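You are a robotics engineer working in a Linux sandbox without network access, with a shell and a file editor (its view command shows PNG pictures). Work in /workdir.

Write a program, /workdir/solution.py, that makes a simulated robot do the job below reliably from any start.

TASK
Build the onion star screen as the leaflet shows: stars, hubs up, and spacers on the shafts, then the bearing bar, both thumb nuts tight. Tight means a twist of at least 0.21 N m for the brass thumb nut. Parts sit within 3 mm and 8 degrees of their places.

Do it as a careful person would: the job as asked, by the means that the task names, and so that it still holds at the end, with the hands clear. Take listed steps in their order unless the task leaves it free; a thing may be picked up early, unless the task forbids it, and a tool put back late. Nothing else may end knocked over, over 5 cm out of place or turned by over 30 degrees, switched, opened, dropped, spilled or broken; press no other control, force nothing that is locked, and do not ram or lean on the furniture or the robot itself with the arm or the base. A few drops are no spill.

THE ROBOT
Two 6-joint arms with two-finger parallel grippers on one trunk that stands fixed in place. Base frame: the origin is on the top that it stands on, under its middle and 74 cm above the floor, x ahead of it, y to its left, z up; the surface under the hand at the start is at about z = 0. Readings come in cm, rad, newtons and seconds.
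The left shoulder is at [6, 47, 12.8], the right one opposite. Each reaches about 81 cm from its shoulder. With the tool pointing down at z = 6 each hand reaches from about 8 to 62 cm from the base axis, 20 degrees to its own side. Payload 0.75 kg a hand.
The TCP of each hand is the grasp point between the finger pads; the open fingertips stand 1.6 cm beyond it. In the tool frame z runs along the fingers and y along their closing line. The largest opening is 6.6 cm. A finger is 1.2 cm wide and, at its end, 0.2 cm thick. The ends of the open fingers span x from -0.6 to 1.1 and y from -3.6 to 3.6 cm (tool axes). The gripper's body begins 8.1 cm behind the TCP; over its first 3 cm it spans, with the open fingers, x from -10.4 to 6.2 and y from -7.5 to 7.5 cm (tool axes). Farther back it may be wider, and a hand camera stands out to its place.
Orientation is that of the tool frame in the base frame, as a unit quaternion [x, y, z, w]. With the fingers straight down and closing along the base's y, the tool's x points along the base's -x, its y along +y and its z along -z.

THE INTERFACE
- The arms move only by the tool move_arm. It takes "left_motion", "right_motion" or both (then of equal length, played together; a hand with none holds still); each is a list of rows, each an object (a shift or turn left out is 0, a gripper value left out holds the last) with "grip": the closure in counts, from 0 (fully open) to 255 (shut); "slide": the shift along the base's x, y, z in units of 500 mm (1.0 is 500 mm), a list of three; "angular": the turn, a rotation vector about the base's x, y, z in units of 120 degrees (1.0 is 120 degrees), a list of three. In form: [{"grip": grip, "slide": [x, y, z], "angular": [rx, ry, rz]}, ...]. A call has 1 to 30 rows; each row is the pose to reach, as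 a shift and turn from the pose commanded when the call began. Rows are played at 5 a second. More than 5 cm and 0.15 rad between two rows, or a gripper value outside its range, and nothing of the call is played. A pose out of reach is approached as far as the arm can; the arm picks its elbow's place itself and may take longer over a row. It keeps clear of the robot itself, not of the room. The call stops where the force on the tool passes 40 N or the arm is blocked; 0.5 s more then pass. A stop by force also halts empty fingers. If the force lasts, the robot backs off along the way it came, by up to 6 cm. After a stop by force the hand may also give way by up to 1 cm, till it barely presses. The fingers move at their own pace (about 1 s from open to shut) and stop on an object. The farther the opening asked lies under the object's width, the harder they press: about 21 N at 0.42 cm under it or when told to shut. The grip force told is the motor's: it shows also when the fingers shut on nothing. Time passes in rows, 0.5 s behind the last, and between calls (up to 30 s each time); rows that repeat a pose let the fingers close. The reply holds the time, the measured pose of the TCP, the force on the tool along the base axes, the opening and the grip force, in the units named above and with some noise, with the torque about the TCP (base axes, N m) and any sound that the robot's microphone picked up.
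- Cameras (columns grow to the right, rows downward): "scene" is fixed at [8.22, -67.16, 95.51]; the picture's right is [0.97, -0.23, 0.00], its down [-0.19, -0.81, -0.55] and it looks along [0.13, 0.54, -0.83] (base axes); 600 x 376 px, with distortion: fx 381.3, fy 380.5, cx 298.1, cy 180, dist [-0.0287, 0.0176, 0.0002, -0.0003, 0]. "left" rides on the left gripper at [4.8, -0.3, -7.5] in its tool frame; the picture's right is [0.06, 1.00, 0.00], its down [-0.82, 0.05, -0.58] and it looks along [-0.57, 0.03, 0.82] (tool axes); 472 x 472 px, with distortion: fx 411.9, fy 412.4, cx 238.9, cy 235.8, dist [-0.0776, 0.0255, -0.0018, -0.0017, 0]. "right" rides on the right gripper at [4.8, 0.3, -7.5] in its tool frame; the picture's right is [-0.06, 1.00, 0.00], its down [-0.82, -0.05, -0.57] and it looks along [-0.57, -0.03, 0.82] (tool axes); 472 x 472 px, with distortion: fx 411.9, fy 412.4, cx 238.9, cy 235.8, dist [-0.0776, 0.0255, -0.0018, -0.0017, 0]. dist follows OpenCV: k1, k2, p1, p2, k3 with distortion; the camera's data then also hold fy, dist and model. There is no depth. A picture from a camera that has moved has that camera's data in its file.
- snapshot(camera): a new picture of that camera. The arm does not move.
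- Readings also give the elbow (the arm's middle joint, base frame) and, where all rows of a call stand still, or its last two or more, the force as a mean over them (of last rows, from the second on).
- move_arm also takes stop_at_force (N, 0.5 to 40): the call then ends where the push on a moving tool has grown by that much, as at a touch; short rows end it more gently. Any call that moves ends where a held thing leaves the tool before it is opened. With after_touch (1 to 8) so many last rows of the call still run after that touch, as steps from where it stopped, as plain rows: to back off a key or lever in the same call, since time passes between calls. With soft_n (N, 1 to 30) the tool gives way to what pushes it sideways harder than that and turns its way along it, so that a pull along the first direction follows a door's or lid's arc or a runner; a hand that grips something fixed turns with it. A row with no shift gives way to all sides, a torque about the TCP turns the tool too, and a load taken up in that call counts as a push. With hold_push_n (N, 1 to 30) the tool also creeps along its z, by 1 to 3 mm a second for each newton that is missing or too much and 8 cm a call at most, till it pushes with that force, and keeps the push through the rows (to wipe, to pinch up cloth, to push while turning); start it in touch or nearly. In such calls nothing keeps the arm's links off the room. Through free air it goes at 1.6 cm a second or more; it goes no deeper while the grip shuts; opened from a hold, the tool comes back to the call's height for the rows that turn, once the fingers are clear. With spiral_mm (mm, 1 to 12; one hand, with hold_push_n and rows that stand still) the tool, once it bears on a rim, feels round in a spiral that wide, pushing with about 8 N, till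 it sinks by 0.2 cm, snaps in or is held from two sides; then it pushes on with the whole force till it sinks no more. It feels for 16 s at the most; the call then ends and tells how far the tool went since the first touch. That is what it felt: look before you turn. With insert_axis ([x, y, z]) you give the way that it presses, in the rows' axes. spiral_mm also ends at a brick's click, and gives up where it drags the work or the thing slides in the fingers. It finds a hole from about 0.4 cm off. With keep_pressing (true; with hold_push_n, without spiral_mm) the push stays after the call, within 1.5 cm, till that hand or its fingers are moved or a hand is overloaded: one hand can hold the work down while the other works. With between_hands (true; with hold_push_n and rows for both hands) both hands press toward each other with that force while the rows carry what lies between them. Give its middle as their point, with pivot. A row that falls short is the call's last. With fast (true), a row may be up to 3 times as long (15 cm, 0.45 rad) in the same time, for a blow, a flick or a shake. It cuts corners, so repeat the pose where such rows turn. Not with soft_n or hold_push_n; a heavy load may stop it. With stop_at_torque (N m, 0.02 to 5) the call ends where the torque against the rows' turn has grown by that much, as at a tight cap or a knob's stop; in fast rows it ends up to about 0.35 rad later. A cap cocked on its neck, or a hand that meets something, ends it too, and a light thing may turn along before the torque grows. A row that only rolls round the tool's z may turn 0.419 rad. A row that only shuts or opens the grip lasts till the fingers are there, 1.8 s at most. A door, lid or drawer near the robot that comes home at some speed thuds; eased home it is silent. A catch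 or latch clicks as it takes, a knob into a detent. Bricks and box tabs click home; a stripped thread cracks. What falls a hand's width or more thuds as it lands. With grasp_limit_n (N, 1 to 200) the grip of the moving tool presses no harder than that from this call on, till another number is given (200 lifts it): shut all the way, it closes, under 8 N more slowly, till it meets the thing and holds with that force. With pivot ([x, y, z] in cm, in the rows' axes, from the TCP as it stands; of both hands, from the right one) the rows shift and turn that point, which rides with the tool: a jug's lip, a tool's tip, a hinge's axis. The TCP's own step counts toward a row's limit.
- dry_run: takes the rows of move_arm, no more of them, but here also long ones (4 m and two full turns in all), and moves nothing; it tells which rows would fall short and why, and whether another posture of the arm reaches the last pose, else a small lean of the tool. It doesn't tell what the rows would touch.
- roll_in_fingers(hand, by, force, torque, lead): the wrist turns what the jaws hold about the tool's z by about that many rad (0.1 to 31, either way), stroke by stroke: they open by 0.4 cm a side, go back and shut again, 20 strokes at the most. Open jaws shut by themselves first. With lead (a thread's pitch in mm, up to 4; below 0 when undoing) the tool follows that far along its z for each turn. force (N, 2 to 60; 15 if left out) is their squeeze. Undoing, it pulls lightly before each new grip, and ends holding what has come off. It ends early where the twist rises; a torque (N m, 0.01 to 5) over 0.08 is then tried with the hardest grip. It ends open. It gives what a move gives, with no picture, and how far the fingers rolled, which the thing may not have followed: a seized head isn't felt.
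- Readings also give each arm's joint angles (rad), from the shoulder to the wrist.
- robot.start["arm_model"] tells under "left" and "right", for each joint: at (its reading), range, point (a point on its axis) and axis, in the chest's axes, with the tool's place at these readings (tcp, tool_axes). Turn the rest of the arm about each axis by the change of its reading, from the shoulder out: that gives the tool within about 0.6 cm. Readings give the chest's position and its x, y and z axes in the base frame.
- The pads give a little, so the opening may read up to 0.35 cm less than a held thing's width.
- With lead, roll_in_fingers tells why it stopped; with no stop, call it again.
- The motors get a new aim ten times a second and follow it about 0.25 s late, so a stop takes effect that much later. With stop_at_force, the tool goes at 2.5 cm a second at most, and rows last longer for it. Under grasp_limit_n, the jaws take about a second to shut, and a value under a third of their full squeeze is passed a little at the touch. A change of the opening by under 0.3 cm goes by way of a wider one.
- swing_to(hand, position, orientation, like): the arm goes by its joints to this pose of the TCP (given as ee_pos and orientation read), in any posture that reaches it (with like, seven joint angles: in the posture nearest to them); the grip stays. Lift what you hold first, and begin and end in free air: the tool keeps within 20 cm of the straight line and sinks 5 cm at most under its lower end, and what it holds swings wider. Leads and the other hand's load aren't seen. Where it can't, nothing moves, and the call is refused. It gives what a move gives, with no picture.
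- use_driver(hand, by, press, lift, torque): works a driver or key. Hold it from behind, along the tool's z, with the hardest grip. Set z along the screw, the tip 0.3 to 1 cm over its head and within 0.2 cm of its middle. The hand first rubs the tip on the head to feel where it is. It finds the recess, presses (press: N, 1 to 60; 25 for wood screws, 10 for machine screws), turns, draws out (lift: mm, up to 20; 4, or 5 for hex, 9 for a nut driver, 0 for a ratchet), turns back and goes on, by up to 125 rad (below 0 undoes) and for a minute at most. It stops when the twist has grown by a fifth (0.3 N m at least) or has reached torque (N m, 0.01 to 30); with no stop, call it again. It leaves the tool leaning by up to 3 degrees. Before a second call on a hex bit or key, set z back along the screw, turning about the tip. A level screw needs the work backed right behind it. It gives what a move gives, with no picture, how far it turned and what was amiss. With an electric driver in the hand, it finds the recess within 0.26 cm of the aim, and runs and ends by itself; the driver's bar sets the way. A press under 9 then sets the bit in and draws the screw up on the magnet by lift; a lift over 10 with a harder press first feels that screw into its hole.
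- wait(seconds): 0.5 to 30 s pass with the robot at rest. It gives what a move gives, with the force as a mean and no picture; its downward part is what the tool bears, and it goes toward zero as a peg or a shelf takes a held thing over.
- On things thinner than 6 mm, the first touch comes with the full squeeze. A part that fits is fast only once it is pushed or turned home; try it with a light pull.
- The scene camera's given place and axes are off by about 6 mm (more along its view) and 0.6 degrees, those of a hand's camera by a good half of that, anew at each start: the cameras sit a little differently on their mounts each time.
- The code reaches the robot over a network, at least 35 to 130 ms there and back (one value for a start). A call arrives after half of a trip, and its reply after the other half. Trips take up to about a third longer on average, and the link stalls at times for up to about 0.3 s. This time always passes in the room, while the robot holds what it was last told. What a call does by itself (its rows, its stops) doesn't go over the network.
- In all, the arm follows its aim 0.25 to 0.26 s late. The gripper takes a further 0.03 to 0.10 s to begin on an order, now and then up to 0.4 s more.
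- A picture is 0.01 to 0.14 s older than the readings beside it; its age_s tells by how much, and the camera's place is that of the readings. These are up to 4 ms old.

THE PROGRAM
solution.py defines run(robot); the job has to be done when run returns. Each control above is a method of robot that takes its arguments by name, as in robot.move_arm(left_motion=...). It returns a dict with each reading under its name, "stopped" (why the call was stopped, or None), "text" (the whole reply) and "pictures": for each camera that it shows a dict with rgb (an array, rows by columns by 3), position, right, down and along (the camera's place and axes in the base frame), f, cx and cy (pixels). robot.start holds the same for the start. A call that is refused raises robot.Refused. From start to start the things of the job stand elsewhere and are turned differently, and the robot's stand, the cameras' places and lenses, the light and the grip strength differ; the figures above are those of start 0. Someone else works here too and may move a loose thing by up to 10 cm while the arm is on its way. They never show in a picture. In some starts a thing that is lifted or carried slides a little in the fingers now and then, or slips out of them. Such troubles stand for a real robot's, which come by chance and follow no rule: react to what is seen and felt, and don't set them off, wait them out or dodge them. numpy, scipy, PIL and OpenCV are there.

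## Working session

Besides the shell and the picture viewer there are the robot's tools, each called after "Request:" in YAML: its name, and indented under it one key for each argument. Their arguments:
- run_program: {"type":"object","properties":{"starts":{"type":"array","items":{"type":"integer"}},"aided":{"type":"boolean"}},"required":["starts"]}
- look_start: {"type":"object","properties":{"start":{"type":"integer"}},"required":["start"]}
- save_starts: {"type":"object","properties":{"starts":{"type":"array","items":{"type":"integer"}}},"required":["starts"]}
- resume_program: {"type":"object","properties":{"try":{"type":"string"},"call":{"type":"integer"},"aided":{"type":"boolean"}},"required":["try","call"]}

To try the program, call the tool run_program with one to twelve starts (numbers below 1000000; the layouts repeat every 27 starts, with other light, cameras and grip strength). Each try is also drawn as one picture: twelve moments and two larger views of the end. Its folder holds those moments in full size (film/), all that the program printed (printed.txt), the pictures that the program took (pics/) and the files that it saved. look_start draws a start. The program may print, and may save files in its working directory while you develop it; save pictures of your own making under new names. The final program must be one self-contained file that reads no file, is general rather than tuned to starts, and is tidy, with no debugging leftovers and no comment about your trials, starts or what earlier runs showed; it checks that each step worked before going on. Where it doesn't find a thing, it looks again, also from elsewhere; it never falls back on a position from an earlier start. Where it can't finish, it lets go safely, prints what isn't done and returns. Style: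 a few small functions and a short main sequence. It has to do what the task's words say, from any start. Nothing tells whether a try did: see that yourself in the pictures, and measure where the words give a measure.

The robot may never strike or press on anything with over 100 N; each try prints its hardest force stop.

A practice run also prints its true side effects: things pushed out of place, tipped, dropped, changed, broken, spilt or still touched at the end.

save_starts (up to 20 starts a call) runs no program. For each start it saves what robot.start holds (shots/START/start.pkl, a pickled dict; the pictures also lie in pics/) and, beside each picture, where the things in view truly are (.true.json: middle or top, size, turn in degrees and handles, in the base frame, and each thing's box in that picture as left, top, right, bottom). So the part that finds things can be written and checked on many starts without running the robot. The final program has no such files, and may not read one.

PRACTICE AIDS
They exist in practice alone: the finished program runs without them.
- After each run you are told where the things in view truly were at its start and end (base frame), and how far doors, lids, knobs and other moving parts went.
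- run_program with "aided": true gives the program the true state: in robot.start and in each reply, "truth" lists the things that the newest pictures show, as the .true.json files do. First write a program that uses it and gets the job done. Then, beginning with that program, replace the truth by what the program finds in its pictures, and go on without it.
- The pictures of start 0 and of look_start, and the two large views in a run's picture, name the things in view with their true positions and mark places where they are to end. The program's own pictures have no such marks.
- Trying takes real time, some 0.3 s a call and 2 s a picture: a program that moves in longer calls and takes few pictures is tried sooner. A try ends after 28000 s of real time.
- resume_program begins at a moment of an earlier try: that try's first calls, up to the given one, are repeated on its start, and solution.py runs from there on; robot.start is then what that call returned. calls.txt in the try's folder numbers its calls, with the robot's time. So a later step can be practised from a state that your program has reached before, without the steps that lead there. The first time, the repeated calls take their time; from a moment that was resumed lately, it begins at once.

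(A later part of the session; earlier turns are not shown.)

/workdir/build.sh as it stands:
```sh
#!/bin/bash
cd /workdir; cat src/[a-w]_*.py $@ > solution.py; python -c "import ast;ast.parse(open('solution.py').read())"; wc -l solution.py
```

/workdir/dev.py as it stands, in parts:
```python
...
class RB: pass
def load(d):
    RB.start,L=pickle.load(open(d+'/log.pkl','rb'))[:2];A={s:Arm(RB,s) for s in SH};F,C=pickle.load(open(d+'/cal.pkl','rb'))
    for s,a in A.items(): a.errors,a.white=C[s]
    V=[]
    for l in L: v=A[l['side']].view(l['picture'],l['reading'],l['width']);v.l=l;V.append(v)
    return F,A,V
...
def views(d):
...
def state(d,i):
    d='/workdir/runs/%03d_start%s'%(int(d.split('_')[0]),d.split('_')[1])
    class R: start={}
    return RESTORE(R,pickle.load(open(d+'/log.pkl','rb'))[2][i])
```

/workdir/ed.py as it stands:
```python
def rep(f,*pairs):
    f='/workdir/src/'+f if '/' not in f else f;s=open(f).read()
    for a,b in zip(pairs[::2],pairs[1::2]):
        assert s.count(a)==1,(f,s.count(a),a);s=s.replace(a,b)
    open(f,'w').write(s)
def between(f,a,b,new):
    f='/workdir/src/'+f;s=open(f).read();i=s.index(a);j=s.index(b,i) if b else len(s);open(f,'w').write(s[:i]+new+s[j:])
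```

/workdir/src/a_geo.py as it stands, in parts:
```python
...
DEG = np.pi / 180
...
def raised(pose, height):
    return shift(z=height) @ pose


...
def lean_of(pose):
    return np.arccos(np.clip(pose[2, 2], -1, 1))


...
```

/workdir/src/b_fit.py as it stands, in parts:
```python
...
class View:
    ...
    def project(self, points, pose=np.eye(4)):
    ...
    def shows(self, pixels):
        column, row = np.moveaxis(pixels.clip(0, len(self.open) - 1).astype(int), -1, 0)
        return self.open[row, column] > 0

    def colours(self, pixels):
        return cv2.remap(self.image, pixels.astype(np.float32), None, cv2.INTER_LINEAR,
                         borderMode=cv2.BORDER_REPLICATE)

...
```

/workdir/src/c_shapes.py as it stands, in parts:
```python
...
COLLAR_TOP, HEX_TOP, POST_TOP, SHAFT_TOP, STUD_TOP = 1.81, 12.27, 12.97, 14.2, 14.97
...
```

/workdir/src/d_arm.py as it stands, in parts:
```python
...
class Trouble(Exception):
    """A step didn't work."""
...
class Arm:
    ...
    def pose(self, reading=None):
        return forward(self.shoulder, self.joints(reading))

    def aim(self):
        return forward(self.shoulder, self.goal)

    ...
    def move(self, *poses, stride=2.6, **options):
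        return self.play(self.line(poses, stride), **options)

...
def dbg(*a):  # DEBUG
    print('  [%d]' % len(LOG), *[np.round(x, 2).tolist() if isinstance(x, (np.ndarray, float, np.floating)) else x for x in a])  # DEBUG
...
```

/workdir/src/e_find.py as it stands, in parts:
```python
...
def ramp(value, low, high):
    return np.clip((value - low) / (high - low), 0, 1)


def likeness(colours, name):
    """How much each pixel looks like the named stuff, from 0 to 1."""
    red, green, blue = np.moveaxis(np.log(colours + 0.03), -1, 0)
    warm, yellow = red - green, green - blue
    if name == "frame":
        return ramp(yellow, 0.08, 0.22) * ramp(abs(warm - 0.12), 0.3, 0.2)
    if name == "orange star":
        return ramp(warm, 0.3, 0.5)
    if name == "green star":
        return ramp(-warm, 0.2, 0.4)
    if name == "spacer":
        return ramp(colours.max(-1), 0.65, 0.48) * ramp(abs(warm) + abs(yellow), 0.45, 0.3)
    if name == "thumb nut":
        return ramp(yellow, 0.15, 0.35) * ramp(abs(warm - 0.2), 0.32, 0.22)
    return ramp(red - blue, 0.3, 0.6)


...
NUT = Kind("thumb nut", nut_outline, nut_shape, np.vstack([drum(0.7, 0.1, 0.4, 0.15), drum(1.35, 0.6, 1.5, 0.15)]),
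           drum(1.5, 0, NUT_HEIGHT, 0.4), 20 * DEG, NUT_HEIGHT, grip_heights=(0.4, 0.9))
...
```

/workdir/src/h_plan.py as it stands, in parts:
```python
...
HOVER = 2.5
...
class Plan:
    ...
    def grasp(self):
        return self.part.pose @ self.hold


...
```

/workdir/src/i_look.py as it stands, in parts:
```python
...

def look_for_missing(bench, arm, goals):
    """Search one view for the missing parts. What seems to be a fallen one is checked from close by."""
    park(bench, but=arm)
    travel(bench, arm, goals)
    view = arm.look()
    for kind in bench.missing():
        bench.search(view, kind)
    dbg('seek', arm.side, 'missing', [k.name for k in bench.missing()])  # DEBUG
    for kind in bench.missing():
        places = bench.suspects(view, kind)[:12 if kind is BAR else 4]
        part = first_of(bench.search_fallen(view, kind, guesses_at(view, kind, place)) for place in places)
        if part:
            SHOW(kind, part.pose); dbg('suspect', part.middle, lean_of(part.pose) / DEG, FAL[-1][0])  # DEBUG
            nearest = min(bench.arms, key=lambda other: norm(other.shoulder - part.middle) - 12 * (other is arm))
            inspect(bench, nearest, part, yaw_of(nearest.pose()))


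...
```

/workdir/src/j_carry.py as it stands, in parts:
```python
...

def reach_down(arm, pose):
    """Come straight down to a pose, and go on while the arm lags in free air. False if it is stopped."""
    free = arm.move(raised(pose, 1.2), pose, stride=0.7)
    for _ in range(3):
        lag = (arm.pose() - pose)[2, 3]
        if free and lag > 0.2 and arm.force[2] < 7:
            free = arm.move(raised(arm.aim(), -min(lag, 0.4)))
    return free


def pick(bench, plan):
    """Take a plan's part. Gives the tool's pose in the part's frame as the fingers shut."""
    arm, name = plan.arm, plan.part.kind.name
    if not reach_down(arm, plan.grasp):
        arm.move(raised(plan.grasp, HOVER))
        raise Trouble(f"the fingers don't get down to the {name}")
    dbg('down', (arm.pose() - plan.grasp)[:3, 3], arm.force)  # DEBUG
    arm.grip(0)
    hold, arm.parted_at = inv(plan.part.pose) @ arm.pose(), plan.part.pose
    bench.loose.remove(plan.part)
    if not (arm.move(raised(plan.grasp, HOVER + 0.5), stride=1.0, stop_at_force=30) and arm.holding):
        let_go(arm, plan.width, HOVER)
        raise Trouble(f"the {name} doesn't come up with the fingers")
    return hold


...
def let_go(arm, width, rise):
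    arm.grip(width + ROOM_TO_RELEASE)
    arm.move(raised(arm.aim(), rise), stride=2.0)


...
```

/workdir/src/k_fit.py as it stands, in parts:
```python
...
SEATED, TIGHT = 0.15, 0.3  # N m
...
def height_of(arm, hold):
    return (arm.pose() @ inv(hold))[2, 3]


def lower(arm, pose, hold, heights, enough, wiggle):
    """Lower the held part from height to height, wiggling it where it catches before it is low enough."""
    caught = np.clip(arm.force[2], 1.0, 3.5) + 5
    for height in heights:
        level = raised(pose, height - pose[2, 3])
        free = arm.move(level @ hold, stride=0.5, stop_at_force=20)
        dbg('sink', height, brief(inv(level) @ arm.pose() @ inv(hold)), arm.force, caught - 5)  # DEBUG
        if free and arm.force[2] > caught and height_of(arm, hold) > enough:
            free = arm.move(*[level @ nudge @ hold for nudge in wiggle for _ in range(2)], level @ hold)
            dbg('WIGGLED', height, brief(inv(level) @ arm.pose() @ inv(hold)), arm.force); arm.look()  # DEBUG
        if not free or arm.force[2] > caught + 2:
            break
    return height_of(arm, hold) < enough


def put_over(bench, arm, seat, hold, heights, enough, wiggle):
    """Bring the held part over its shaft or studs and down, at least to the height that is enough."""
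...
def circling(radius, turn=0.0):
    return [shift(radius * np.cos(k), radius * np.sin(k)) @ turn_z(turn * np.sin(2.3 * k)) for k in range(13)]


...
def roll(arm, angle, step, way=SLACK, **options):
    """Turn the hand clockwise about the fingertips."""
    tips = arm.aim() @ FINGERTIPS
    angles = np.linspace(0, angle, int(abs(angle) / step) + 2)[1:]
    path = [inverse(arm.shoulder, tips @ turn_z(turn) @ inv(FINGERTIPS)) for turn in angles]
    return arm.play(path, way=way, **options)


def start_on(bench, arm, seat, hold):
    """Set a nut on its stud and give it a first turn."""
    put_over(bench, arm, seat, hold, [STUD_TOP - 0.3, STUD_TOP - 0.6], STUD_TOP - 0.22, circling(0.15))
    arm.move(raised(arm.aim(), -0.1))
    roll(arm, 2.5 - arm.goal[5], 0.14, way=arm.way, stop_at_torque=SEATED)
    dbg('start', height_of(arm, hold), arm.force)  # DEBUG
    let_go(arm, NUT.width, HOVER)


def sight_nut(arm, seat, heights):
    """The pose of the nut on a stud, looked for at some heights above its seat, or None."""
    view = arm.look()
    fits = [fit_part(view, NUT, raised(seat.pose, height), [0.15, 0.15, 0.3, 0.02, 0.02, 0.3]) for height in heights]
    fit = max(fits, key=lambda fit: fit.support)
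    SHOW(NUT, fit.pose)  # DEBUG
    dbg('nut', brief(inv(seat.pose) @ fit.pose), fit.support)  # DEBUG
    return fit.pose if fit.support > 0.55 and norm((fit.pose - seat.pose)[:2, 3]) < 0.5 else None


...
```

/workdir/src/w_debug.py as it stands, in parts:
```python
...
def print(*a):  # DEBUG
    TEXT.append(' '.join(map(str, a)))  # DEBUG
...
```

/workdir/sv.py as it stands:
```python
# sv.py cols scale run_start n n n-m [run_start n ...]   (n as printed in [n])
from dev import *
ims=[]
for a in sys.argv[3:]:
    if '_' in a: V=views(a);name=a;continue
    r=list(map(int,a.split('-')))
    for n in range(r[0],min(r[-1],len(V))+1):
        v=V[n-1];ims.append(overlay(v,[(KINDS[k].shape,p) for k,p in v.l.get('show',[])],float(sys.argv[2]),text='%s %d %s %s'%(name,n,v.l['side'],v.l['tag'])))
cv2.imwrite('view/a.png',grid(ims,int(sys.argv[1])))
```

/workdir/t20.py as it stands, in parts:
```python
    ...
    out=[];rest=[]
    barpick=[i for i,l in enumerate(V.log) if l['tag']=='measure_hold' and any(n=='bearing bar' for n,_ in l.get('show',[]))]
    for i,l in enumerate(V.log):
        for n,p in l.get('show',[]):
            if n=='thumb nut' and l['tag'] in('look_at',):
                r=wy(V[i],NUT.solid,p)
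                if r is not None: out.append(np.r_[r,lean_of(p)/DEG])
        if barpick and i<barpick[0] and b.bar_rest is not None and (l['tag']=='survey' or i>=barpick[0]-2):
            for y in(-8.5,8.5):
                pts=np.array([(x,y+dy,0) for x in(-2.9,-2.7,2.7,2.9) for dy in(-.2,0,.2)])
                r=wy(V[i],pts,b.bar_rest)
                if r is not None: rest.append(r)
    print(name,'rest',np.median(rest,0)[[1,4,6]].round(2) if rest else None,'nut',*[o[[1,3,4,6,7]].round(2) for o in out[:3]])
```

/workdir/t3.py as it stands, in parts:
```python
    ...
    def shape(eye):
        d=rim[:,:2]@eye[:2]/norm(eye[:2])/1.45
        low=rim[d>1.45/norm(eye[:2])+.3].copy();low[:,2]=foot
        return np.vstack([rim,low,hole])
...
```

```bash
cd /workdir && export OMP_NUM_THREADS=1 && sed -n 1,58p src/b_fit.py && python - <<'E'
import re
s=open('t20.py').read()
s=s.replace("if barpick and i<barpick[0] and b.bar_rest is not None and (l['tag']=='survey' or i>=barpick[0]-2):","if barpick and i>barpick[-1] and b.bar_rest is not None:")
s=s.replace("(-2.9,-2.7,2.7,2.9)","(-2,-1,0,1,2)")
s=s.replace("np.median(rest,0)[[1,4,6]].round(2) if rest else None,'nut',*[o[[1,3,4,6,7]].round(2) for o in out[:3]]","len(rest),np.percentile(rest,[10,50,90],axis=0)[:,[1,4,6]].round(2).tolist() if rest else None,'nut',*[o[[0,1,2,3,4,5,6,7]].round(2) for o in out if o[7]>10][:2]")
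open('t20.py','w').write(s)
E
python t20.py | grep -v "rest 0 None nut$"
```

```text
# ---------------------------------------------------------------- fitting outlines to pictures
# An outline is an array of edge points. Each row holds a place, the edge's direction and the
# colour that is stronger on its left as the camera sees it (ANY where that isn't known).

ANY = np.zeros(3)
BRIGHT = np.ones(3) / 3
YELLOW = np.array([0.5, 0.5, -1.0])
ORANGE = np.array([0.6, 0.0, -0.6])
GREEN = np.array([-0.6, 1.0, -0.4])


@dataclass
class Fit:
    pose: np.ndarray
    support: float
    information: np.ndarray


class View:
    """A hand camera's picture, scaled so that the table is white, and the pose of that camera."""

    def __init__(self, picture, camera, white):
        self.picture, self.camera = picture, camera
        self.image = cv2.GaussianBlur((picture["rgb"] / white).astype(np.float32), (0, 0), 0.8)
        self.open = np.zeros(self.image.shape[:2], np.uint8)
        self.open[3:-3, 3:-3] = 1

    def project(self, points, pose=np.eye(4)):
        local = apply(inv(self.camera) @ pose, points)
        x, y = np.moveaxis(local[..., :2] / np.maximum(local[..., 2:], 0.01), -1, 0)
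        lens = self.picture
        k1, k2, p1, p2, _ = lens["dist"]
        r2 = np.minimum(x * x + y * y, 2.0)
        gain = 1 + k1 * r2 + k2 * r2 * r2 + np.clip(2 * p1 * y + 2 * p2 * x, -0.1, 0.1)
        return np.stack([lens["f"] * (x * gain + p2 * r2) + lens["cx"],
                         lens["fy"] * (y * gain + p1 * r2) + lens["cy"]], -1)

    def without(self, points, pose):
        """This view less the part of the picture that a convex body hides."""
        view, hull = copy(self), cv2.convexHull(self.project(points, pose).clip(-5000, 5000).astype(np.int32))
        view.open = cv2.polylines(cv2.fillConvexPoly(self.open.copy(), hull, 0), [hull], True, 0, 10)
        return view

    def shows(self, pixels):
        column, row = np.moveaxis(pixels.clip(0, len(self.open) - 1).astype(int), -1, 0)
        return self.open[row, column] > 0

    def colours(self, pixels):
        return cv2.remap(self.image, pixels.astype(np.float32), None, cv2.INTER_LINEAR,
                         borderMode=cv2.BORDER_REPLICATE)

    def match(self, shape, pose, reach):
        """For each edge point in view: its place, the picture's edge nearest to it, its normal, found or not."""
        edges = shape((inv(pose) @ self.camera)[:3, 3])
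        pixels = self.project(edges[:, :3], pose)
        along = self.project(edges[:, :3] + 0.01 * edges[:, 3:6], pose) - pixels
031_27 rest 17 [[0.27, 0.27, 0.65], [0.28, 0.29, 0.81], [0.29, 0.32, 1.01]] nut
031_28 rest 15 [[0.26, 0.26, 0.79], [0.29, 0.28, 0.83], [0.3, 0.29, 0.93]] nut
031_29 rest 13 [[0.27, 0.28, 0.94], [0.29, 0.33, 0.97], [0.3, 0.34, 1.03]] nut
031_30 rest 15 [[0.28, 0.3, 0.79], [0.29, 0.3, 0.83], [0.3, 0.31, 1.0]] nut
031_31 rest 16 [[0.28, 0.3, 0.77], [0.28, 0.3, 0.83], [0.28, 0.31, 0.93]] nut
031_32 rest 14 [[0.03, 0.03, 0.8], [0.28, 0.27, 0.86], [0.29, 0.28, 0.94]] nut
031_33 rest 15 [[0.27, 0.29, 0.72], [0.29, 0.33, 0.79], [0.3, 0.33, 1.04]] nut
031_34 rest 17 [[0.28, 0.28, 0.76], [0.28, 0.29, 0.86], [0.29, 0.3, 1.02]] nut
031_35 rest 15 [[0.27, 0.28, 0.78], [0.28, 0.28, 0.84], [0.28, 0.29, 1.0]] nut
031_36 rest 19 [[0.23, 0.24, 0.73], [0.28, 0.3, 0.79], [0.29, 0.31, 0.92]] nut
031_37 rest 13 [[0.24, 0.24, 0.81], [0.29, 0.31, 0.88], [0.3, 0.31, 0.96]] nut
031_38 rest 17 [[0.24, 0.27, 0.77], [0.3, 0.34, 0.83], [0.3, 0.35, 1.02]] nut
032_39 rest 15 [[0.27, 0.31, 0.76], [0.3, 0.34, 0.82], [0.31, 0.34, 0.97]] nut
032_40 rest 17 [[0.26, 0.27, 0.84], [0.29, 0.31, 0.9], [0.3, 0.32, 1.01]] nut
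032_41 rest 14 [[0.27, 0.26, 0.67], [0.28, 0.27, 0.78], [0.29, 0.29, 0.95]] nut
032_42 rest 18 [[0.16, 0.17, 0.76], [0.27, 0.28, 0.83], [0.29, 0.29, 1.01]] nut
032_43 rest 20 [[0.28, 0.29, 0.74], [0.28, 0.31, 0.85], [0.29, 0.33, 1.0]] nut
032_44 rest 13 [[0.28, 0.32, 0.87], [0.29, 0.35, 0.92], [0.29, 0.35, 1.0]] nut
032_45 rest 15 [[0.26, 0.26, 0.78], [0.28, 0.29, 0.84], [0.29, 0.3, 0.93]] nut
032_46 rest 17 [[0.25, 0.33, 0.77], [0.29, 0.34, 0.85], [0.29, 0.35, 1.01]] nut [ 0.22  0.24  0.26  0.73  0.82  0.84  1.02 32.75] [ 0.23  0.25  0.27  0.73  0.81  0.84  0.98 31.19]
032_47 rest 13 [[0.23, 0.22, 0.78], [0.29, 0.31, 0.88], [0.29, 0.31, 0.95]] nut
032_49 rest 18 [[0.28, 0.31, 0.79], [0.29, 0.32, 0.91], [0.29, 0.34, 1.08]] nut
032_50 rest 24 [[0.28, 0.31, 0.84], [0.29, 0.33, 0.91], [0.29, 0.34, 1.01]] nut
033_48 rest 16 [[0.28, 0.28, 0.8], [0.28, 0.29, 0.84], [0.29, 0.29, 1.04]] nut
033_51 rest 15 [[0.28, 0.33, 0.77], [0.3, 0.35, 0.82], [0.31, 0.37, 0.98]] nut
033_52 rest 36 [[0.02, 0.02, 0.78], [0.24, 0.21, 0.87], [0.28, 0.31, 0.99]] nut [ 0.28  0.29  0.3   0.3   0.33  0.34  1.03 89.36] [ 0.28  0.29  0.3   0.29  0.33  0.35  0.95 89.39]
033_53 rest 14 [[0.27, 0.28, 0.69], [0.27, 0.29, 0.73], [0.28, 0.32, 1.02]] nut
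033_54 rest 14 [[0.27, 0.31, 0.68], [0.29, 0.32, 0.74], [0.29, 0.32, 0.95]] nut
033_55 rest 19 [[0.28, 0.29, 0.75], [0.29, 0.3, 0.83], [0.3, 0.31, 0.93]] nut
033_56 rest 14 [[0.26, 0.27, 0.83], [0.29, 0.33, 0.91], [0.29, 0.33, 1.09]] nut
033_57 rest 17 [[0.28, 0.31, 0.8], [0.3, 0.31, 0.89], [0.3, 0.33, 1.04]] nut
033_58 rest 15 [[0.27, 0.27, 0.73], [0.28, 0.28, 0.82], [0.28, 0.29, 0.93]] nut
033_59 rest 14 [[0.14, 0.11, 0.75], [0.29, 0.28, 0.8], [0.29, 0.29, 0.95]] nut
033_60 rest 12 [[0.27, 0.27, 0.86], [0.28, 0.28, 0.88], [0.28, 0.28, 0.97]] nut
033_61 rest 15 [[0.28, 0.29, 0.83], [0.29, 0.3, 0.92], [0.3, 0.31, 1.03]] nut
```

```bash
cd /workdir && export OMP_NUM_THREADS=1 && cat > t21.py <<'E'
from dev import *
def shares(v,pts,pose):
    px=v.project(pts[None],pose);sh=v.shows(px)[0]>0
    if sh.mean()<.9: return None
    c=v.colours(px)[0][sh];r,g,b=np.log(c+.03).T;w,y=r-g,g-b
    old=ramp(y,.15,.35)*ramp(abs(w-.2),.32,.22)
    return old.mean(),(old*ramp(y-w,.03,.13)).mean(),(old*ramp(y-1.3*w,-.04,.04)).mean(),np.median(w),np.median(y),norm((v.camera-pose)[:3,3]),lean_of(pose)/DEG
N=[];R=[];F=[]
for d in sorted(glob.glob('runs/0[23]*')):
    if not os.path.exists(d+'/log.pkl'): continue
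    name=d.split('/')[1].replace('start','')
    try: V=views(d);b=state(name,0)
    except Exception as e: continue
    barpick=[i for i,l in enumerate(V.log) if l['tag']=='measure_hold' and any(n=='bearing bar' for n,_ in l.get('show',[]))]
    for i,l in enumerate(V.log):
        ps=[p.pose for p in b.loose if p.kind is NUT] if l['tag']=='survey' else [p for n,p in l.get('show',[]) if n=='thumb nut' and l['tag'] in('look_at','look_for_missing')]
        v=V[i] if ps or (barpick and i>barpick[-1]) else None
        for p in ps:
            r=shares(v,NUT.solid,p)
            if r is not None and v.camera[2,2]<-.75 or r is not None and r[-1]>10:
                N.append(r)
                if r[-1]>10 or min(r[1:3])<r[0]-.15: print(name,i,l['tag'],np.round(r,2))
        if barpick and i>barpick[-1] and b.bar_rest is not None:
            for y in(-8.5,8.5):
                r=shares(v,np.array([(x,y+dy,0) for x in(-2,-1,0,1,2) for dy in(-.2,0,.2)]),b.bar_rest)
                if r is not None: R.append(r)
print(len(N),np.percentile(N,[1,2,5,10,50],axis=0)[:,:3]);print(np.percentile(R,[50,90,95,99],axis=0)[:,:3])
E
python t21.py
```

```text
025_14 2 survey [ 0.32  0.    0.    0.5   0.31 54.81  0.03]
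025_14 24 survey [ 0.59  0.36  0.13  0.43  0.49 35.92  0.03]
028_11 250 look_at [  0.95   0.94   0.95   0.3    0.66  16.62 179.98]
028_11 253 look_for_missing [ 0.97  0.97  0.97  0.2   0.66 30.95 92.84]
028_11 254 look_at [ 0.9   0.89  0.9   0.21  0.66 17.58 89.11]
028_11 255 look_at [ 0.93  0.92  0.92  0.2   0.47 17.24 90.51]
028_8 226 look_at [  0.87   0.84   0.85   0.26   0.48  16.23 179.96]
028_8 229 look_for_missing [ 0.97  0.96  0.97  0.27  0.57 30.74 90.77]
028_8 230 look_at [ 0.97  0.96  0.96  0.28  0.57 17.69 90.5 ]
028_8 231 look_at [ 0.96  0.96  0.96  0.28  0.57 17.81 90.67]
029_18 192 look_for_missing [ 1.    1.    1.    0.25  0.73 32.27 92.84]
029_18 193 look_at [ 0.99  0.98  0.99  0.27  0.67 17.93 90.62]
029_18 194 look_at [ 0.98  0.98  0.98  0.27  0.65 18.11 90.75]
032_46 150 look_for_missing [ 0.99  0.99  0.99  0.17  0.78 32.04 29.84]
032_46 151 look_at [ 0.89  0.89  0.89  0.24  0.82 17.97 32.75]
032_46 152 look_at [ 0.9   0.9   0.9   0.25  0.81 18.19 31.19]
032_47 146 look_at [ 0.9   0.7   0.69  0.24  0.39 19.11  0.06]
033_52 157 look_for_missing [ 0.71  0.06  0.02  0.29  0.31 40.48 99.72]
033_52 158 look_at [ 0.73  0.1   0.04  0.29  0.33 17.32 89.36]
033_52 159 look_at [ 0.73  0.13  0.06  0.29  0.33 17.04 89.39]
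033_52 162 look_for_missing [ 0.73  0.11  0.05  0.29  0.32 33.85 59.04]
033_52 163 look_at [ 0.74  0.06  0.02  0.29  0.32 17.48 89.09]
033_52 166 look_for_missing [ 0.72  0.09  0.04  0.29  0.32 29.52 84.59]
033_52 167 look_at [ 0.77  0.1   0.05  0.3   0.33 18.74 85.24]
033_52 170 look_for_missing [ 0.71  0.07  0.03  0.3   0.32 29.29 85.32]
033_52 171 look_at [ 0.78  0.1   0.05  0.3   0.33 18.84 86.02]
033_52 172 look_at [ 0.72  0.05  0.02  0.29  0.31 17.91 81.28]
033_52 174 look_for_missing [ 0.73  0.07  0.02  0.3   0.32 30.05 82.61]
033_52 175 look_at [ 0.79  0.12  0.05  0.3   0.34 18.55 85.77]
033_52 177 look_for_missing [ 0.73  0.08  0.04  0.3   0.32 29.89 82.12]
033_52 178 look_at [  0.79   0.12   0.06   0.3    0.34  18.32 105.28]
033_52 180 look_for_missing [ 0.82  0.11  0.05  0.3   0.33 30.57 98.64]
033_52 181 look_at [ 0.75  0.08  0.04  0.3   0.32 17.28 92.94]
1028 [[0.062 0.052 0.024]
 [0.17  0.086 0.051]
 [0.481 0.282 0.281]
 [0.821 0.81  0.803]
 [0.951 0.94  0.946]]
[[0.709 0.033 0.008]
 [0.919 0.18  0.126]
 [0.943 0.221 0.188]
 [0.982 0.423 0.416]]
```

```bash
cd /workdir && export OMP_NUM_THREADS=1 && cp -r src bak/src_1140 && python - <<'E'
from ed import *
rep('e_find.py','''        return ramp(yellow, 0.15, 0.35) * ramp(abs(warm - 0.2), 0.32, 0.22)''','''        return ramp(yellow, 0.15, 0.35) * ramp(abs(warm - 0.2), 0.32, 0.22) * ramp(yellow - warm, 0.02, 0.12)''')
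between('j_carry.py','def reach_down','def pick','''def catch_up(arm, level):
    """Go on down while the tool lags above a level in free air. False if it is stopped."""
    for _ in range(3):
        lag = arm.pose()[2, 3] - level
        if lag > 0.2 and arm.force[2] < 7 and not arm.move(raised(arm.aim(), -min(lag, 0.4))):
            return False
    return True


''')
rep('j_carry.py','''    if not reach_down(arm, plan.grasp):''','''    if not (arm.move(raised(plan.grasp, 1.2), plan.grasp, stride=0.7) and catch_up(arm, plan.grasp[2, 3])):''')
E
cat ed.py; sed -n 25,50p src/j_carry.py; for f in $(grep -l " start 14.[5-9][5-9]\| start 14.7 \| start 14.9" runs/03[123]_*/log.txt); do echo $f; grep -B2 -A3 " start 14" $f | grep -v CHECK; done
```

```text
def rep(f,*pairs):
    f='/workdir/src/'+f if '/' not in f else f;s=open(f).read()
    for a,b in zip(pairs[::2],pairs[1::2]):
        assert s.count(a)==1,(f,s.count(a),a);s=s.replace(a,b)
    open(f,'w').write(s)
def between(f,a,b,new):
    f='/workdir/src/'+f;s=open(f).read();i=s.index(a);j=s.index(b,i) if b else len(s);open(f,'w').write(s[:i]+new+s[j:])
    elif not part.fallen:
        raise Trouble(f"the {kind.name} has moved")
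    return plan


def holds(arm, width):
    """Whether the fingers press on something of that width. The pads give a little."""
    return arm.holding and -0.5 < arm.width - width < 0.1


def catch_up(arm, level):
    """Go on down while the tool lags above a level in free air. False if it is stopped."""
    for _ in range(3):
        lag = arm.pose()[2, 3] - level
        if lag > 0.2 and arm.force[2] < 7 and not arm.move(raised(arm.aim(), -min(lag, 0.4))):
            return False
    return True


def pick(bench, plan):
    """Take a plan's part. Gives the tool's pose in the part's frame as the fingers shut."""
    arm, name = plan.arm, plan.part.kind.name
    if not (arm.move(raised(plan.grasp, 1.2), plan.grasp, stride=0.7) and catch_up(arm, plan.grasp[2, 3])):
        arm.move(raised(plan.grasp, HOVER))
        raise Trouble(f"the fingers don't get down to the {name}")
    dbg('down', (arm.pose() - plan.grasp)[:3, 3], arm.force)  # DEBUG
runs/031_start30/log.txt
  [133] sink 14.67 [0.05, -0.02, 0.26, 0.1, 0.0, 0.1] [1.2, 1.8, 3.2] 3.1
  [133] sink 14.37 [0.03, 0.02, 0.17, 0.1, -0.1, 0.1] [2.0, 2.9, 5.8] 3.1
  [133] start 14.46 [6.5, 7.4, -4.6]
  [134] nut [0.01, 0.05, 0.68, -0.1, 0.0, 13.4] 0.97
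  [135] nut [0.06, 0.07, 0.7, -0.1, -0.0, -6.6] 0.95
--
  [153] sink 14.67 [-0.01, 0.01, 0.18, -0.2, 0.0, -0.1] [7.9, -12.1, 2.9] 1.2
  [153] sink 14.37 [0.02, 0.01, 0.09, -0.3, -0.1, 0.0] [8.1, -13.2, 3.4] 1.2
  [153] start 14.57 [6.6, -9.9, 1.3]
  [154] nut [0.02, -0.02, 0.66, 0.1, -0.2, 0.9] 0.96
  [155] nut [0.02, 0.01, 0.69, -0.6, -0.0, 0.8] 0.95
runs/031_start33/log.txt
  [138] sink 14.67 [0.06, -0.02, 0.18, 0.0, -0.2, 0.0] [1.0, 1.3, 4.0] 3.4
  [138] sink 14.37 [0.04, -0.01, 0.28, 0.1, -0.3, 0.1] [1.9, 0.8, 4.4] 3.4
  [138] start 14.46 [-1.0, -2.8, 1.8]
  [139] nut [-0.01, -0.02, 0.63, -0.0, 0.3, 1.8] 0.96
  [140] nut [-0.01, -0.02, 0.62, 0.3, 0.3, 2.0] 0.93
--
  [160] sink 14.67 [0.0, -0.08, 0.28, -0.5, 0.1, 0.0] [7.6, -12.2, 3.1] 2.4
  [160] sink 14.37 [0.0, -0.07, 0.36, -0.8, 0.2, 0.1] [5.0, -9.2, 2.3] 2.4
  [160] start 14.91 [7.0, -11.9, 4.1]
  [161] nut [-0.0, -0.04, 0.69, -0.0, -0.2, 4.3] 0.95
  [162] nut [-0.05, 0.01, 0.71, -0.4, -0.2, 4.3] 0.95
runs/032_start41/log.txt
  [131] sink 14.67 [-0.01, -0.06, 0.01, 0.4, -0.1, -0.0] [1.1, 1.1, 3.0] 2.5
  [131] sink 14.37 [-0.03, -0.05, 0.2, 0.4, -0.1, -0.0] [2.2, 2.4, 9.0] 2.5
  [131] start 14.39 [-6.2, -6.2, 1.8]
  [132] nut [-0.05, 0.02, 0.73, -0.3, 0.3, 6.4] 0.95
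  [133] nut [0.04, 0.03, 0.7, -0.0, 0.0, -12.8] 0.92
--
  [151] sink 14.67 [0.01, 0.03, -0.08, -0.0, 0.0, -0.2] [4.9, -8.8, 0.6] 2.7
  [151] sink 14.37 [0.01, 0.02, 0.21, -0.4, -0.0, -0.1] [6.9, -8.8, 7.3] 2.7
  [151] start 14.55 [3.0, -3.5, 1.0]
  [152] nut [0.02, -0.02, 0.73, 0.1, -0.0, -3.5] 0.95
  [153] nut [-0.09, -0.04, 0.75, -0.2, -0.1, 16.8] 0.97
runs/033_start52/log.txt
  [132] sink 14.67 [0.05, -0.07, 0.06, -0.0, 0.2, 0.0] [1.8, 1.3, 2.6] 2.4
  [132] sink 14.37 [0.05, -0.05, 0.13, 0.0, 0.1, 0.0] [1.0, 1.7, 5.6] 2.4
  [132] start 14.41 [-0.3, -0.5, 4.1]
  [133] nut [0.07, -0.03, 0.65, -0.1, 0.0, 8.0] 0.97
  [134] nut [-0.02, -0.05, 0.64, 0.0, -0.1, 8.1] 0.94
--
  [154] sink 14.67 [-0.02, 0.06, 0.2, 0.1, 0.0, -0.0] [8.7, -12.8, 2.7] 3.1
  [154] sink 14.37 [0.03, 0.07, 0.34, -0.3, 0.0, 0.1] [8.2, -10.5, 1.8] 3.1
  [154] start 14.98 [1.1, -1.6, 0.4]
KEY heard thud 1135.8
  [155] nut [0.04, 0.02, -0.15, -0.1, 0.2, 0.1] 0.11
runs/033_start53/log.txt
  [131] sink 14.67 [-0.0, 0.04, 0.04, -0.2, 0.2, -0.4] [0.3, 0.7, 3.5] 2.4
  [131] sink 14.37 [-0.03, 0.05, 0.19, -0.2, 0.4, -0.4] [1.3, 1.3, 12.1] 2.4
  [131] start 14.43 [-2.5, -4.5, 4.1]
  [132] nut [-0.05, 0.04, 0.73, -0.1, 0.2, -0.9] 0.97
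  [133] nut [-0.04, 0.08, 0.71, 0.0, 0.0, -0.9] 0.94
--
  [153] sink 14.67 [-0.03, -0.01, 0.06, -0.0, -0.0, -0.0] [7.9, -12.1, 2.5] 2.3
  [153] sink 14.37 [-0.02, -0.04, 0.26, -0.4, -0.0, 0.0] [6.7, -12.6, 5.3] 2.3
  [153] start 14.7 [12.2, -20.5, -1.0]
  [154] nut [0.0, -0.06, 0.78, 0.1, -0.0, 2.2] 0.94
  [155] nut [-0.12, -0.13, 0.78, -0.2, -0.4, 2.2] 0.95
runs/033_start56/log.txt
  [133] sink 14.67 [-0.04, -0.07, -0.11, 0.2, 0.0, 0.2] [1.7, 3.4, 4.8] 3.1
  [133] sink 14.37 [-0.03, -0.06, 0.18, 0.3, -0.1, 0.2] [0.8, 1.4, 11.0] 3.1
  [133] start 14.37 [1.6, 3.0, 7.2]
  [134] nut [-0.04, 0.01, 0.66, 0.0, 0.2, -2.3] 0.96
  [135] nut [-0.01, 0.04, 0.67, 0.1, -0.0, -2.2] 0.93
--
  [155] sink 14.67 [-0.05, 0.03, -0.04, 0.0, -0.2, 0.2] [7.5, -12.5, 1.3] 1.0
  [155] sink 14.37 [-0.04, 0.01, 0.16, -0.1, -0.2, 0.3] [6.7, -9.4, 4.9] 1.0
  [155] start 14.56 [13.7, -18.9, 3.5]
  [156] nut [-0.04, -0.06, 0.66, 0.0, 0.1, -7.1] 0.94
  [157] nut [-0.09, -0.0, 0.7, -0.3, -0.3, -7.0] 0.97
```

```bash
cd /workdir && export OMP_NUM_THREADS=1 && python - <<'E'
from ed import *
between('k_fit.py','def start_on','def sight_nut','''def start_on(bench, arm, seat, hold):
    """Set a nut on its stud and give it a first turn, keeping it down all the while."""
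    enough, lowest = STUD_TOP - 0.22, STUD_TOP - 0.7
    _, hold = put_over(bench, arm, seat, hold, [STUD_TOP - 0.3, lowest], enough, circling(0.15))
    for wrist in np.linspace(arm.goal[5], 2.5, 5):
        roll(arm, wrist - arm.goal[5], 0.14, way=arm.way, stop_at_torque=SEATED)
        dbg('rolled', height_of(arm, hold), arm.force)  # DEBUG
        catch_up(arm, lowest + hold[2, 3])
    dbg('start', height_of(arm, hold), arm.force)  # DEBUG
    if height_of(arm, hold) > enough:
        raise Trouble("the thumb nut doesn't stay on its stud")
    let_go(arm, NUT.width, HOVER)


''')
E
cat resume.py; python resume.py 33_52 35; grep -B3 -A8 "isn't as it was" runs/033_start5[19]/log.txt | cut -d: -f2- | cut -c1-200
```

```text
# resume.py run_start check [extra files]: builds solution.py that starts from a checkpoint
import pickle,sys,os,base64,zlib,glob
r,s=sys.argv[1].split('_');d=glob.glob('/workdir/runs/%03d_start%s'%(int(r),s))[0]
C=pickle.load(open(d+'/checks.pkl','rb')) if os.path.exists(d+'/checks.pkl') else pickle.load(open(d+'/log.pkl','rb'))[2]
c=C[int(sys.argv[2])]
open('/tmp/res.py','w').write('import base64,zlib\nRESUME[0]=pickle.loads(zlib.decompress(base64.b64decode(%r)))\n'%base64.b64encode(zlib.compress(pickle.dumps(c))))
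os.system('./build.sh /tmp/res.py '+' '.join(sys.argv[3:]));print(os.path.basename(d),'call',c['call'],c['name'])
1659 solution.py
033_start52 call 582 thumb nut
runs/033_start51/log.txt-  [55] seated [0.05, -0.03, -0.12, 0.1, -0.1, 0.0] 0.9 0.9900000095367432
runs/033_start51/log.txt-CHECK 8 spacer call 165
runs/033_start51/log.txt-== spacer [5.9 4. ] from [65.3 21.   0.6] 0  t 319.3
Trying again: the spacer isn't as it was.
runs/033_start51/log.txt-CHECK 9 spacer call 168
runs/033_start51/log.txt-  [57] seated [0.02, -0.06, 0.08, 0.1, -0.0, -0.0] 0.32 0.019999999552965164
runs/033_start51/log.txt-  [58] seated [0.06, 0.09, -0.05, -0.1, 0.1, 0.0] 0.37 0.03999999910593033
runs/033_start51/log.txt-  [59] seated [0.02, -0.02, -0.01, 0.0, 0.0, 0.0] 0.2 0.03999999910593033
runs/033_start51/log.txt-  [60] seek left missing []
runs/033_start51/log.txt-CHECK 10 spacer call 176
runs/033_start51/log.txt-== spacer [5.9 4. ] from [67.1 30.8  0.9] 0  t 352.9
runs/033_start51/log.txt-  [61] inspect [67.02, 30.77, -0.28, 0.0, 0.0, -21.2] moved [-0.04, -0.02, -0.09] 0.78
--
runs/033_start59/log.txt-  [30] leaflet [53.2, -5.6, 0.0, 0.0, 0.0, 2.0] found [6, 2, 7, 2, 1] fallen 0
runs/033_start59/log.txt-CHECK 0 spacer call 64
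runs/033_start59/log.txt-== spacer [0.  1.8] from [38.8 -3.1  0.9] 0  t 103.5
Trying again: the spacer isn't as it was.
runs/033_start59/log.txt-CHECK 1 spacer call 67
runs/033_start59/log.txt-== spacer [0.  1.8] from [41.4 14.   0.5] 0  t 143.0
runs/033_start59/log.txt-  [32] inspect [41.1, 13.62, -0.08, 0.0, -0.0, 18.7] moved [-0.28, -0.4, 0.56] 0.87
runs/033_start59/log.txt-  [32] plan left 2.77 heading -31.35 tilt 0.02 to lean 0.0
runs/033_start59/log.txt-  [32] settle 2 [[-0.01, 0.04, -0.0]]
runs/033_start59/log.txt-  [33] pre [0.04, -0.06, 0.03, 0.0, 0.1, 0.1] 0.96
runs/033_start59/log.txt-  [33] down [0.0, 0.05, -0.02] [1.9, -1.9, 3.9]
runs/033_start59/log.txt-  [34] hold [-0.01, 0.11, -0.03, 0.1, 0.2, 0.0] sup 0.88 w 2.82 22.0
```

Request:
resume_program:
  try: "033_start52"
  call: 582

```text
start 52: the program ran to its end; ended at 1326 s after 115 calls; force stops 0; side effects: none; picture: runs/034_start52/film.png
truly, at the start (base frame, cm): cleaning star middle [34.1, 26.4, 1.1], turned 64.0 degrees; hex spacer middle [43.9, -8.1, 1.1], turned -162.0 degrees; cleaning star middle [47.5, -49.7, 1.1], turned -31.0 degrees; hex spacer middle [42.2, 2.2, 1.1], turned 63.0 degrees; cleaning star middle [37.1, 14.8, 1.1], turned -8.0 degrees; hex spacer middle [22.6, -8.3, 1.1], turned -36.0 degrees; cleaning star middle [54.3, -35.5, 1.1], turned -160.0 degrees; hex spacer middle [28.3, -24.4, 1.1], turned -48.0 degrees; cleaning star middle [15.3, 4.7, 1.1], turned -11.0 degrees; hex spacer middle [25.6, 6.4, 1.1], turned -137.0 degrees; cleaning star middle [19.5, -36.2, 1.1], turned -85.0 degrees; hex spacer middle [14.4, -23.1, 1.1], turned 128.0 degrees; cleaning star middle [39.2, -27.9, 1.1], turned 56.0 degrees; hex spacer middle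 [50.1, -20.0, 1.1], turned 155.0 degrees; cleaning star middle [37.7, 40.7, 1.1], turned 113.0 degrees; bearing bar middle [49.5, 19.5, 1.8], turned -90.0 degrees
truly, at the end (base frame, cm): cleaning star middle [32.5, -0.1, 7.3], turned 31.0 degrees; hex spacer middle [32.5, -6.0, 7.3], turned -149.0 degrees; cleaning star middle [32.5, -11.9, 2.9], turned 30.0 degrees; hex spacer middle [32.5, -0.1, 5.1], turned 30.0 degrees; cleaning star middle [32.5, -6.0, 5.1], turned -30.0 degrees; hex spacer middle [32.5, -6.0, 2.9], turned -91.0 degrees; cleaning star middle [32.5, -11.9, 7.3], turned -91.0 degrees; hex spacer middle [32.5, -11.9, 9.4], turned 30.0 degrees; cleaning star middle [32.5, -0.1, 11.6], turned -30.0 degrees; hex spacer middle [32.5, -11.9, 5.1], turned -149.0 degrees; cleaning star middle [32.5, -6.0, 9.4], turned -90.0 degrees; cleaning star middle [32.5, -11.9, 11.6], turned 90.0 degrees; hex spacer middle [32.5, -0.1, 9.4], turned -149.0 degrees; cleaning star middle [32.5, -0.1, 2.9], turned 90.0 degrees; bearing bar middle [32.4, -5.9, 13.4], turned -90.0 degrees; brass thumb nut middle [32.5, -17.8, 14.6], turned -21.0 degrees
ALL DONE
```

```bash
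cd /workdir && export OMP_NUM_THREADS=1 && head -30 runs/034_start52/log.txt; python sv.py 4 0.8 33_51 55 59 && cp view/a.png view/b.png && python sv.py 4 0.8 33_59 30 31 && python - <<'E'
import cv2,numpy as np
a,b=cv2.imread('view/a.png'),cv2.imread('view/b.png');w=a.shape[1]//2
cv2.imwrite('view/a.png',np.hstack([b[:,:w],a[:,:w]]))
E
python resume.py 33_52 36; grep "== spacer" runs/033_start5[19]/log.txt
```

```text
CHECK 0 thumb nut call 582
== thumb nut [11.8 13.8] from [13.9 -3.9  0.6] 0  t 1091.4
  [1] inspect [13.85, -4.02, 0.03, -0.1, 0.0, 1.8] moved [-0.01, -0.14, 0.23] 0.87
  [1] plan left 0.52 heading -68.22 tilt 0.1 to lean 0.0
  [1] settle 1 [[-0.13, 0.15, -0.12]]
  [2] pre [-0.03, 0.01, -0.06, 0.0, 0.1, 0.1] 0.98
  [2] down [-0.12, 0.18, 0.02] [-0.2, -1.8, 2.9]
  [3] hold [0.02, -0.08, -0.02, -0.2, 0.1, -1.3] sup 0.98 w 2.71 24.9
  [4] hold [-0.0, -0.0, 0.01, -0.1, 0.1, -0.1] sup 0.91 w 2.71 25.2
  [4] settle 1 [[-0.02, 0.01, 0.12], [-0.01, 0.02, 0.12]]
  [5] hold [0.0, 0.0, -0.0, 0.0, 0.1, -0.0] sup 0.94 w 2.71 24.7
  [5] sink 14.67 [-0.1, 0.05, 0.26, -0.1, -0.3, 0.1] [9.4, -12.3, 3.1] 2.8
  [5] sink 14.27 [-0.02, 0.02, 0.58, -0.6, -0.5, 0.0] [7.3, -10.3, 3.7] 2.8
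  [6] hold [0.0, -0.0, 0.0, -0.0, -0.1, -0.0] sup 0.92 w 2.71 25.3
  [6] settle 4 [[-0.02, 0.1, -0.03], [-0.02, 0.1, -0.02]]
  [7] hold [-0.0, 0.0, 0.0, 0.1, 0.1, 0.1] sup 0.96 w 2.71 25.1
  [7] sink 14.67 [0.05, 0.05, -0.26, 0.2, 0.1, -0.0] [5.5, -8.8, 1.1] 1.9
  [7] sink 14.27 [0.05, 0.04, 0.13, -0.5, 0.1, -0.0] [6.1, -11.0, 6.8] 1.9
  [7] rolled 14.4 [5.9, -10.8, 5.9]
  [7] rolled 14.39 [-4.1, 4.7, -9.5]
  [7] rolled 14.4 [-1.2, 3.3, -9.3]
  [7] rolled 14.38 [4.6, -6.7, -4.5]
  [7] rolled 14.37 [2.7, -4.1, -7.0]
  [7] start 14.37 [2.7, -4.1, -7.0]
CHECK 1 thumb nut call 618
  [8] nut [0.05, 0.08, 0.53, -0.1, 0.1, 8.4] 0.95
  [9] nut [0.11, 0.02, 0.56, -0.4, 0.5, -11.7] 0.94
  [9] settle 1 [[-0.0, 0.12, -0.02]]
  [10] nut [0.12, 0.03, 0.49, -0.4, 0.6, 6.8] 0.96
  [10] settle 2 [[0.06, -0.02, 0.18]]
1659 solution.py
033_start52 call 605 thumb nut
runs/033_start51/log.txt:== spacer [0.  1.8] from [ 24.9 -14.4   0.6] 0  t 106.7
runs/033_start51/log.txt:== spacer [-5.9  4. ] from [26.   3.   0.8] 0  t 271.7
runs/033_start51/log.txt:== spacer [5.9 4. ] from [65.3 21.   0.6] 0  t 319.3
runs/033_start51/log.txt:== spacer [5.9 4. ] from [67.1 30.8  0.9] 0  t 352.9
runs/033_start51/log.txt:== spacer [0.  6.2] from [ 49.9 -17.3   0.6] 0  t 436.6
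runs/033_start51/log.txt:== spacer [-5.9  8.4] from [ 57.7 -34.7   0.9] 0  t 566.7
runs/033_start51/log.txt:== spacer [5.9 8.4] from [42.2  7.8  0.8] 0  t 613.1
runs/033_start51/log.txt:== spacer [ 0.  10.6] from [ 49.8 -23.    1. ] 0  t 698.8
runs/033_start59/log.txt:== spacer [0.  1.8] from [38.8 -3.1  0.9] 0  t 103.5
runs/033_start59/log.txt:== spacer [0.  1.8] from [41.4 14.   0.5] 0  t 143.0
runs/033_start59/log.txt:== spacer [-5.9  4. ] from [ 20.1 -25.2   0.8] 0  t 276.6
runs/033_start59/log.txt:== spacer [5.9 4. ] from [49.3  9.1  0.9] 0  t 323.2
runs/033_start59/log.txt:== spacer [0.  6.2] from [19.6  5.7  0.8] 0  t 402.3
runs/033_start59/log.txt:== spacer [-5.9  8.4] from [ 18.2 -15.8   0.9] 0  t 537.2
runs/033_start59/log.txt:== spacer [5.9 8.4] from [45.   0.9  1. ] 0  t 579.5
runs/033_start59/log.txt:== spacer [ 0.  10.6] from [47.1 -9.1  0.9] 0  t 669.4
```

View /workdir/view/a.png

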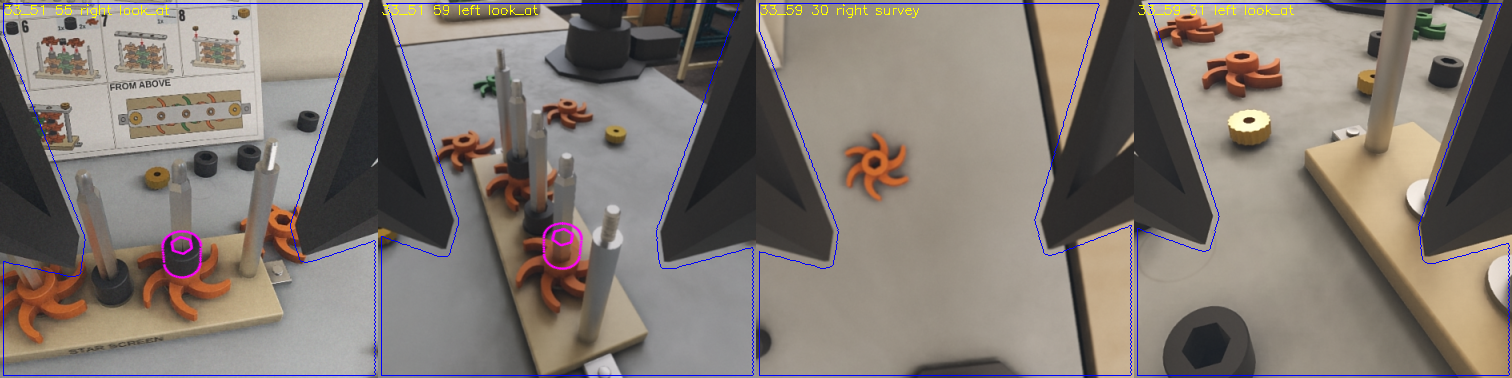

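```bash
cd /workdir && export OMP_NUM_THREADS=1 && python - <<'E'
from ed import *
rep('k_fit.py','''        free = arm.move(level @ hold, stride=0.5, stop_at_force=20)
''','''        free = arm.move(level @ hold, stride=0.5, stop_at_force=20)
        if free and height < enough < height_of(arm, hold):
            dbg('lagging', height_of(arm, hold) - height, arm.force)  # DEBUG
            free = catch_up(arm, (level @ hold)[2, 3])
''')
E
python resume.py 33_52 36
```

```text
1662 solution.py
033_start52 call 605 thumb nut
```

Request:
resume_program:
  try: "033_start52"
  call: 605

```text
start 52: the program ran to its end; ended at 1842 s after 202 calls; force stops 0; side effects: none; picture: runs/035_start52/film.png
truly, at the start (base frame, cm): cleaning star middle [34.1, 26.4, 1.1], turned 64.0 degrees; hex spacer middle [43.9, -8.1, 1.1], turned -162.0 degrees; cleaning star middle [47.5, -49.7, 1.1], turned -31.0 degrees; hex spacer middle [42.2, 2.2, 1.1], turned 63.0 degrees; cleaning star middle [37.1, 14.8, 1.1], turned -8.0 degrees; hex spacer middle [22.6, -8.3, 1.1], turned -36.0 degrees; cleaning star middle [54.3, -35.5, 1.1], turned -160.0 degrees; hex spacer middle [28.3, -24.4, 1.1], turned -48.0 degrees; cleaning star middle [15.3, 4.7, 1.1], turned -11.0 degrees; hex spacer middle [25.6, 6.4, 1.1], turned -137.0 degrees; cleaning star middle [19.5, -36.2, 1.1], turned -85.0 degrees; hex spacer middle [14.4, -23.1, 1.1], turned 128.0 degrees; cleaning star middle [39.2, -27.9, 1.1], turned 56.0 degrees; hex spacer middle [50.1, -20.0, 1.1], turned 155.0 degrees; cleaning star middle [37.7, 40.7, 1.1], turned 113.0 degrees; bearing bar middle [49.5, 19.5, 1.8], turned -90.0 degrees
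truly, at the end (base frame, cm): cleaning star middle [32.5, -0.1, 7.3], turned 31.0 degrees; hex spacer middle [32.5, -6.0, 7.3], turned -149.0 degrees; cleaning star middle [32.5, -11.9, 2.9], turned 30.0 degrees; hex spacer middle [32.5, -0.1, 5.1], turned 30.0 degrees; cleaning star middle [32.5, -6.0, 5.1], turned -30.0 degrees; cleaning star middle [32.5, -11.9, 7.3], turned -91.0 degrees; hex spacer middle [32.5, -11.9, 9.4], turned 30.0 degrees; cleaning star middle [32.5, -0.1, 11.6], turned -30.0 degrees; hex spacer middle [32.5, -11.9, 5.1], turned -149.0 degrees; cleaning star middle [32.5, -6.0, 9.4], turned -90.0 degrees; cleaning star middle [32.5, -11.9, 11.6], turned 90.0 degrees; hex spacer middle [32.5, -0.1, 9.4], turned -149.0 degrees; cleaning star middle [32.5, -0.1, 2.9], turned 90.0 degrees; bearing bar middle [32.4, -5.9, 13.4], turned -90.0 degrees; brass thumb nut middle [32.5, -17.8, 14.6], turned -21.0 degrees; brass thumb nut middle [32.5, 5.8, 14.6], turned 119.0 degrees
ALL DONE
```

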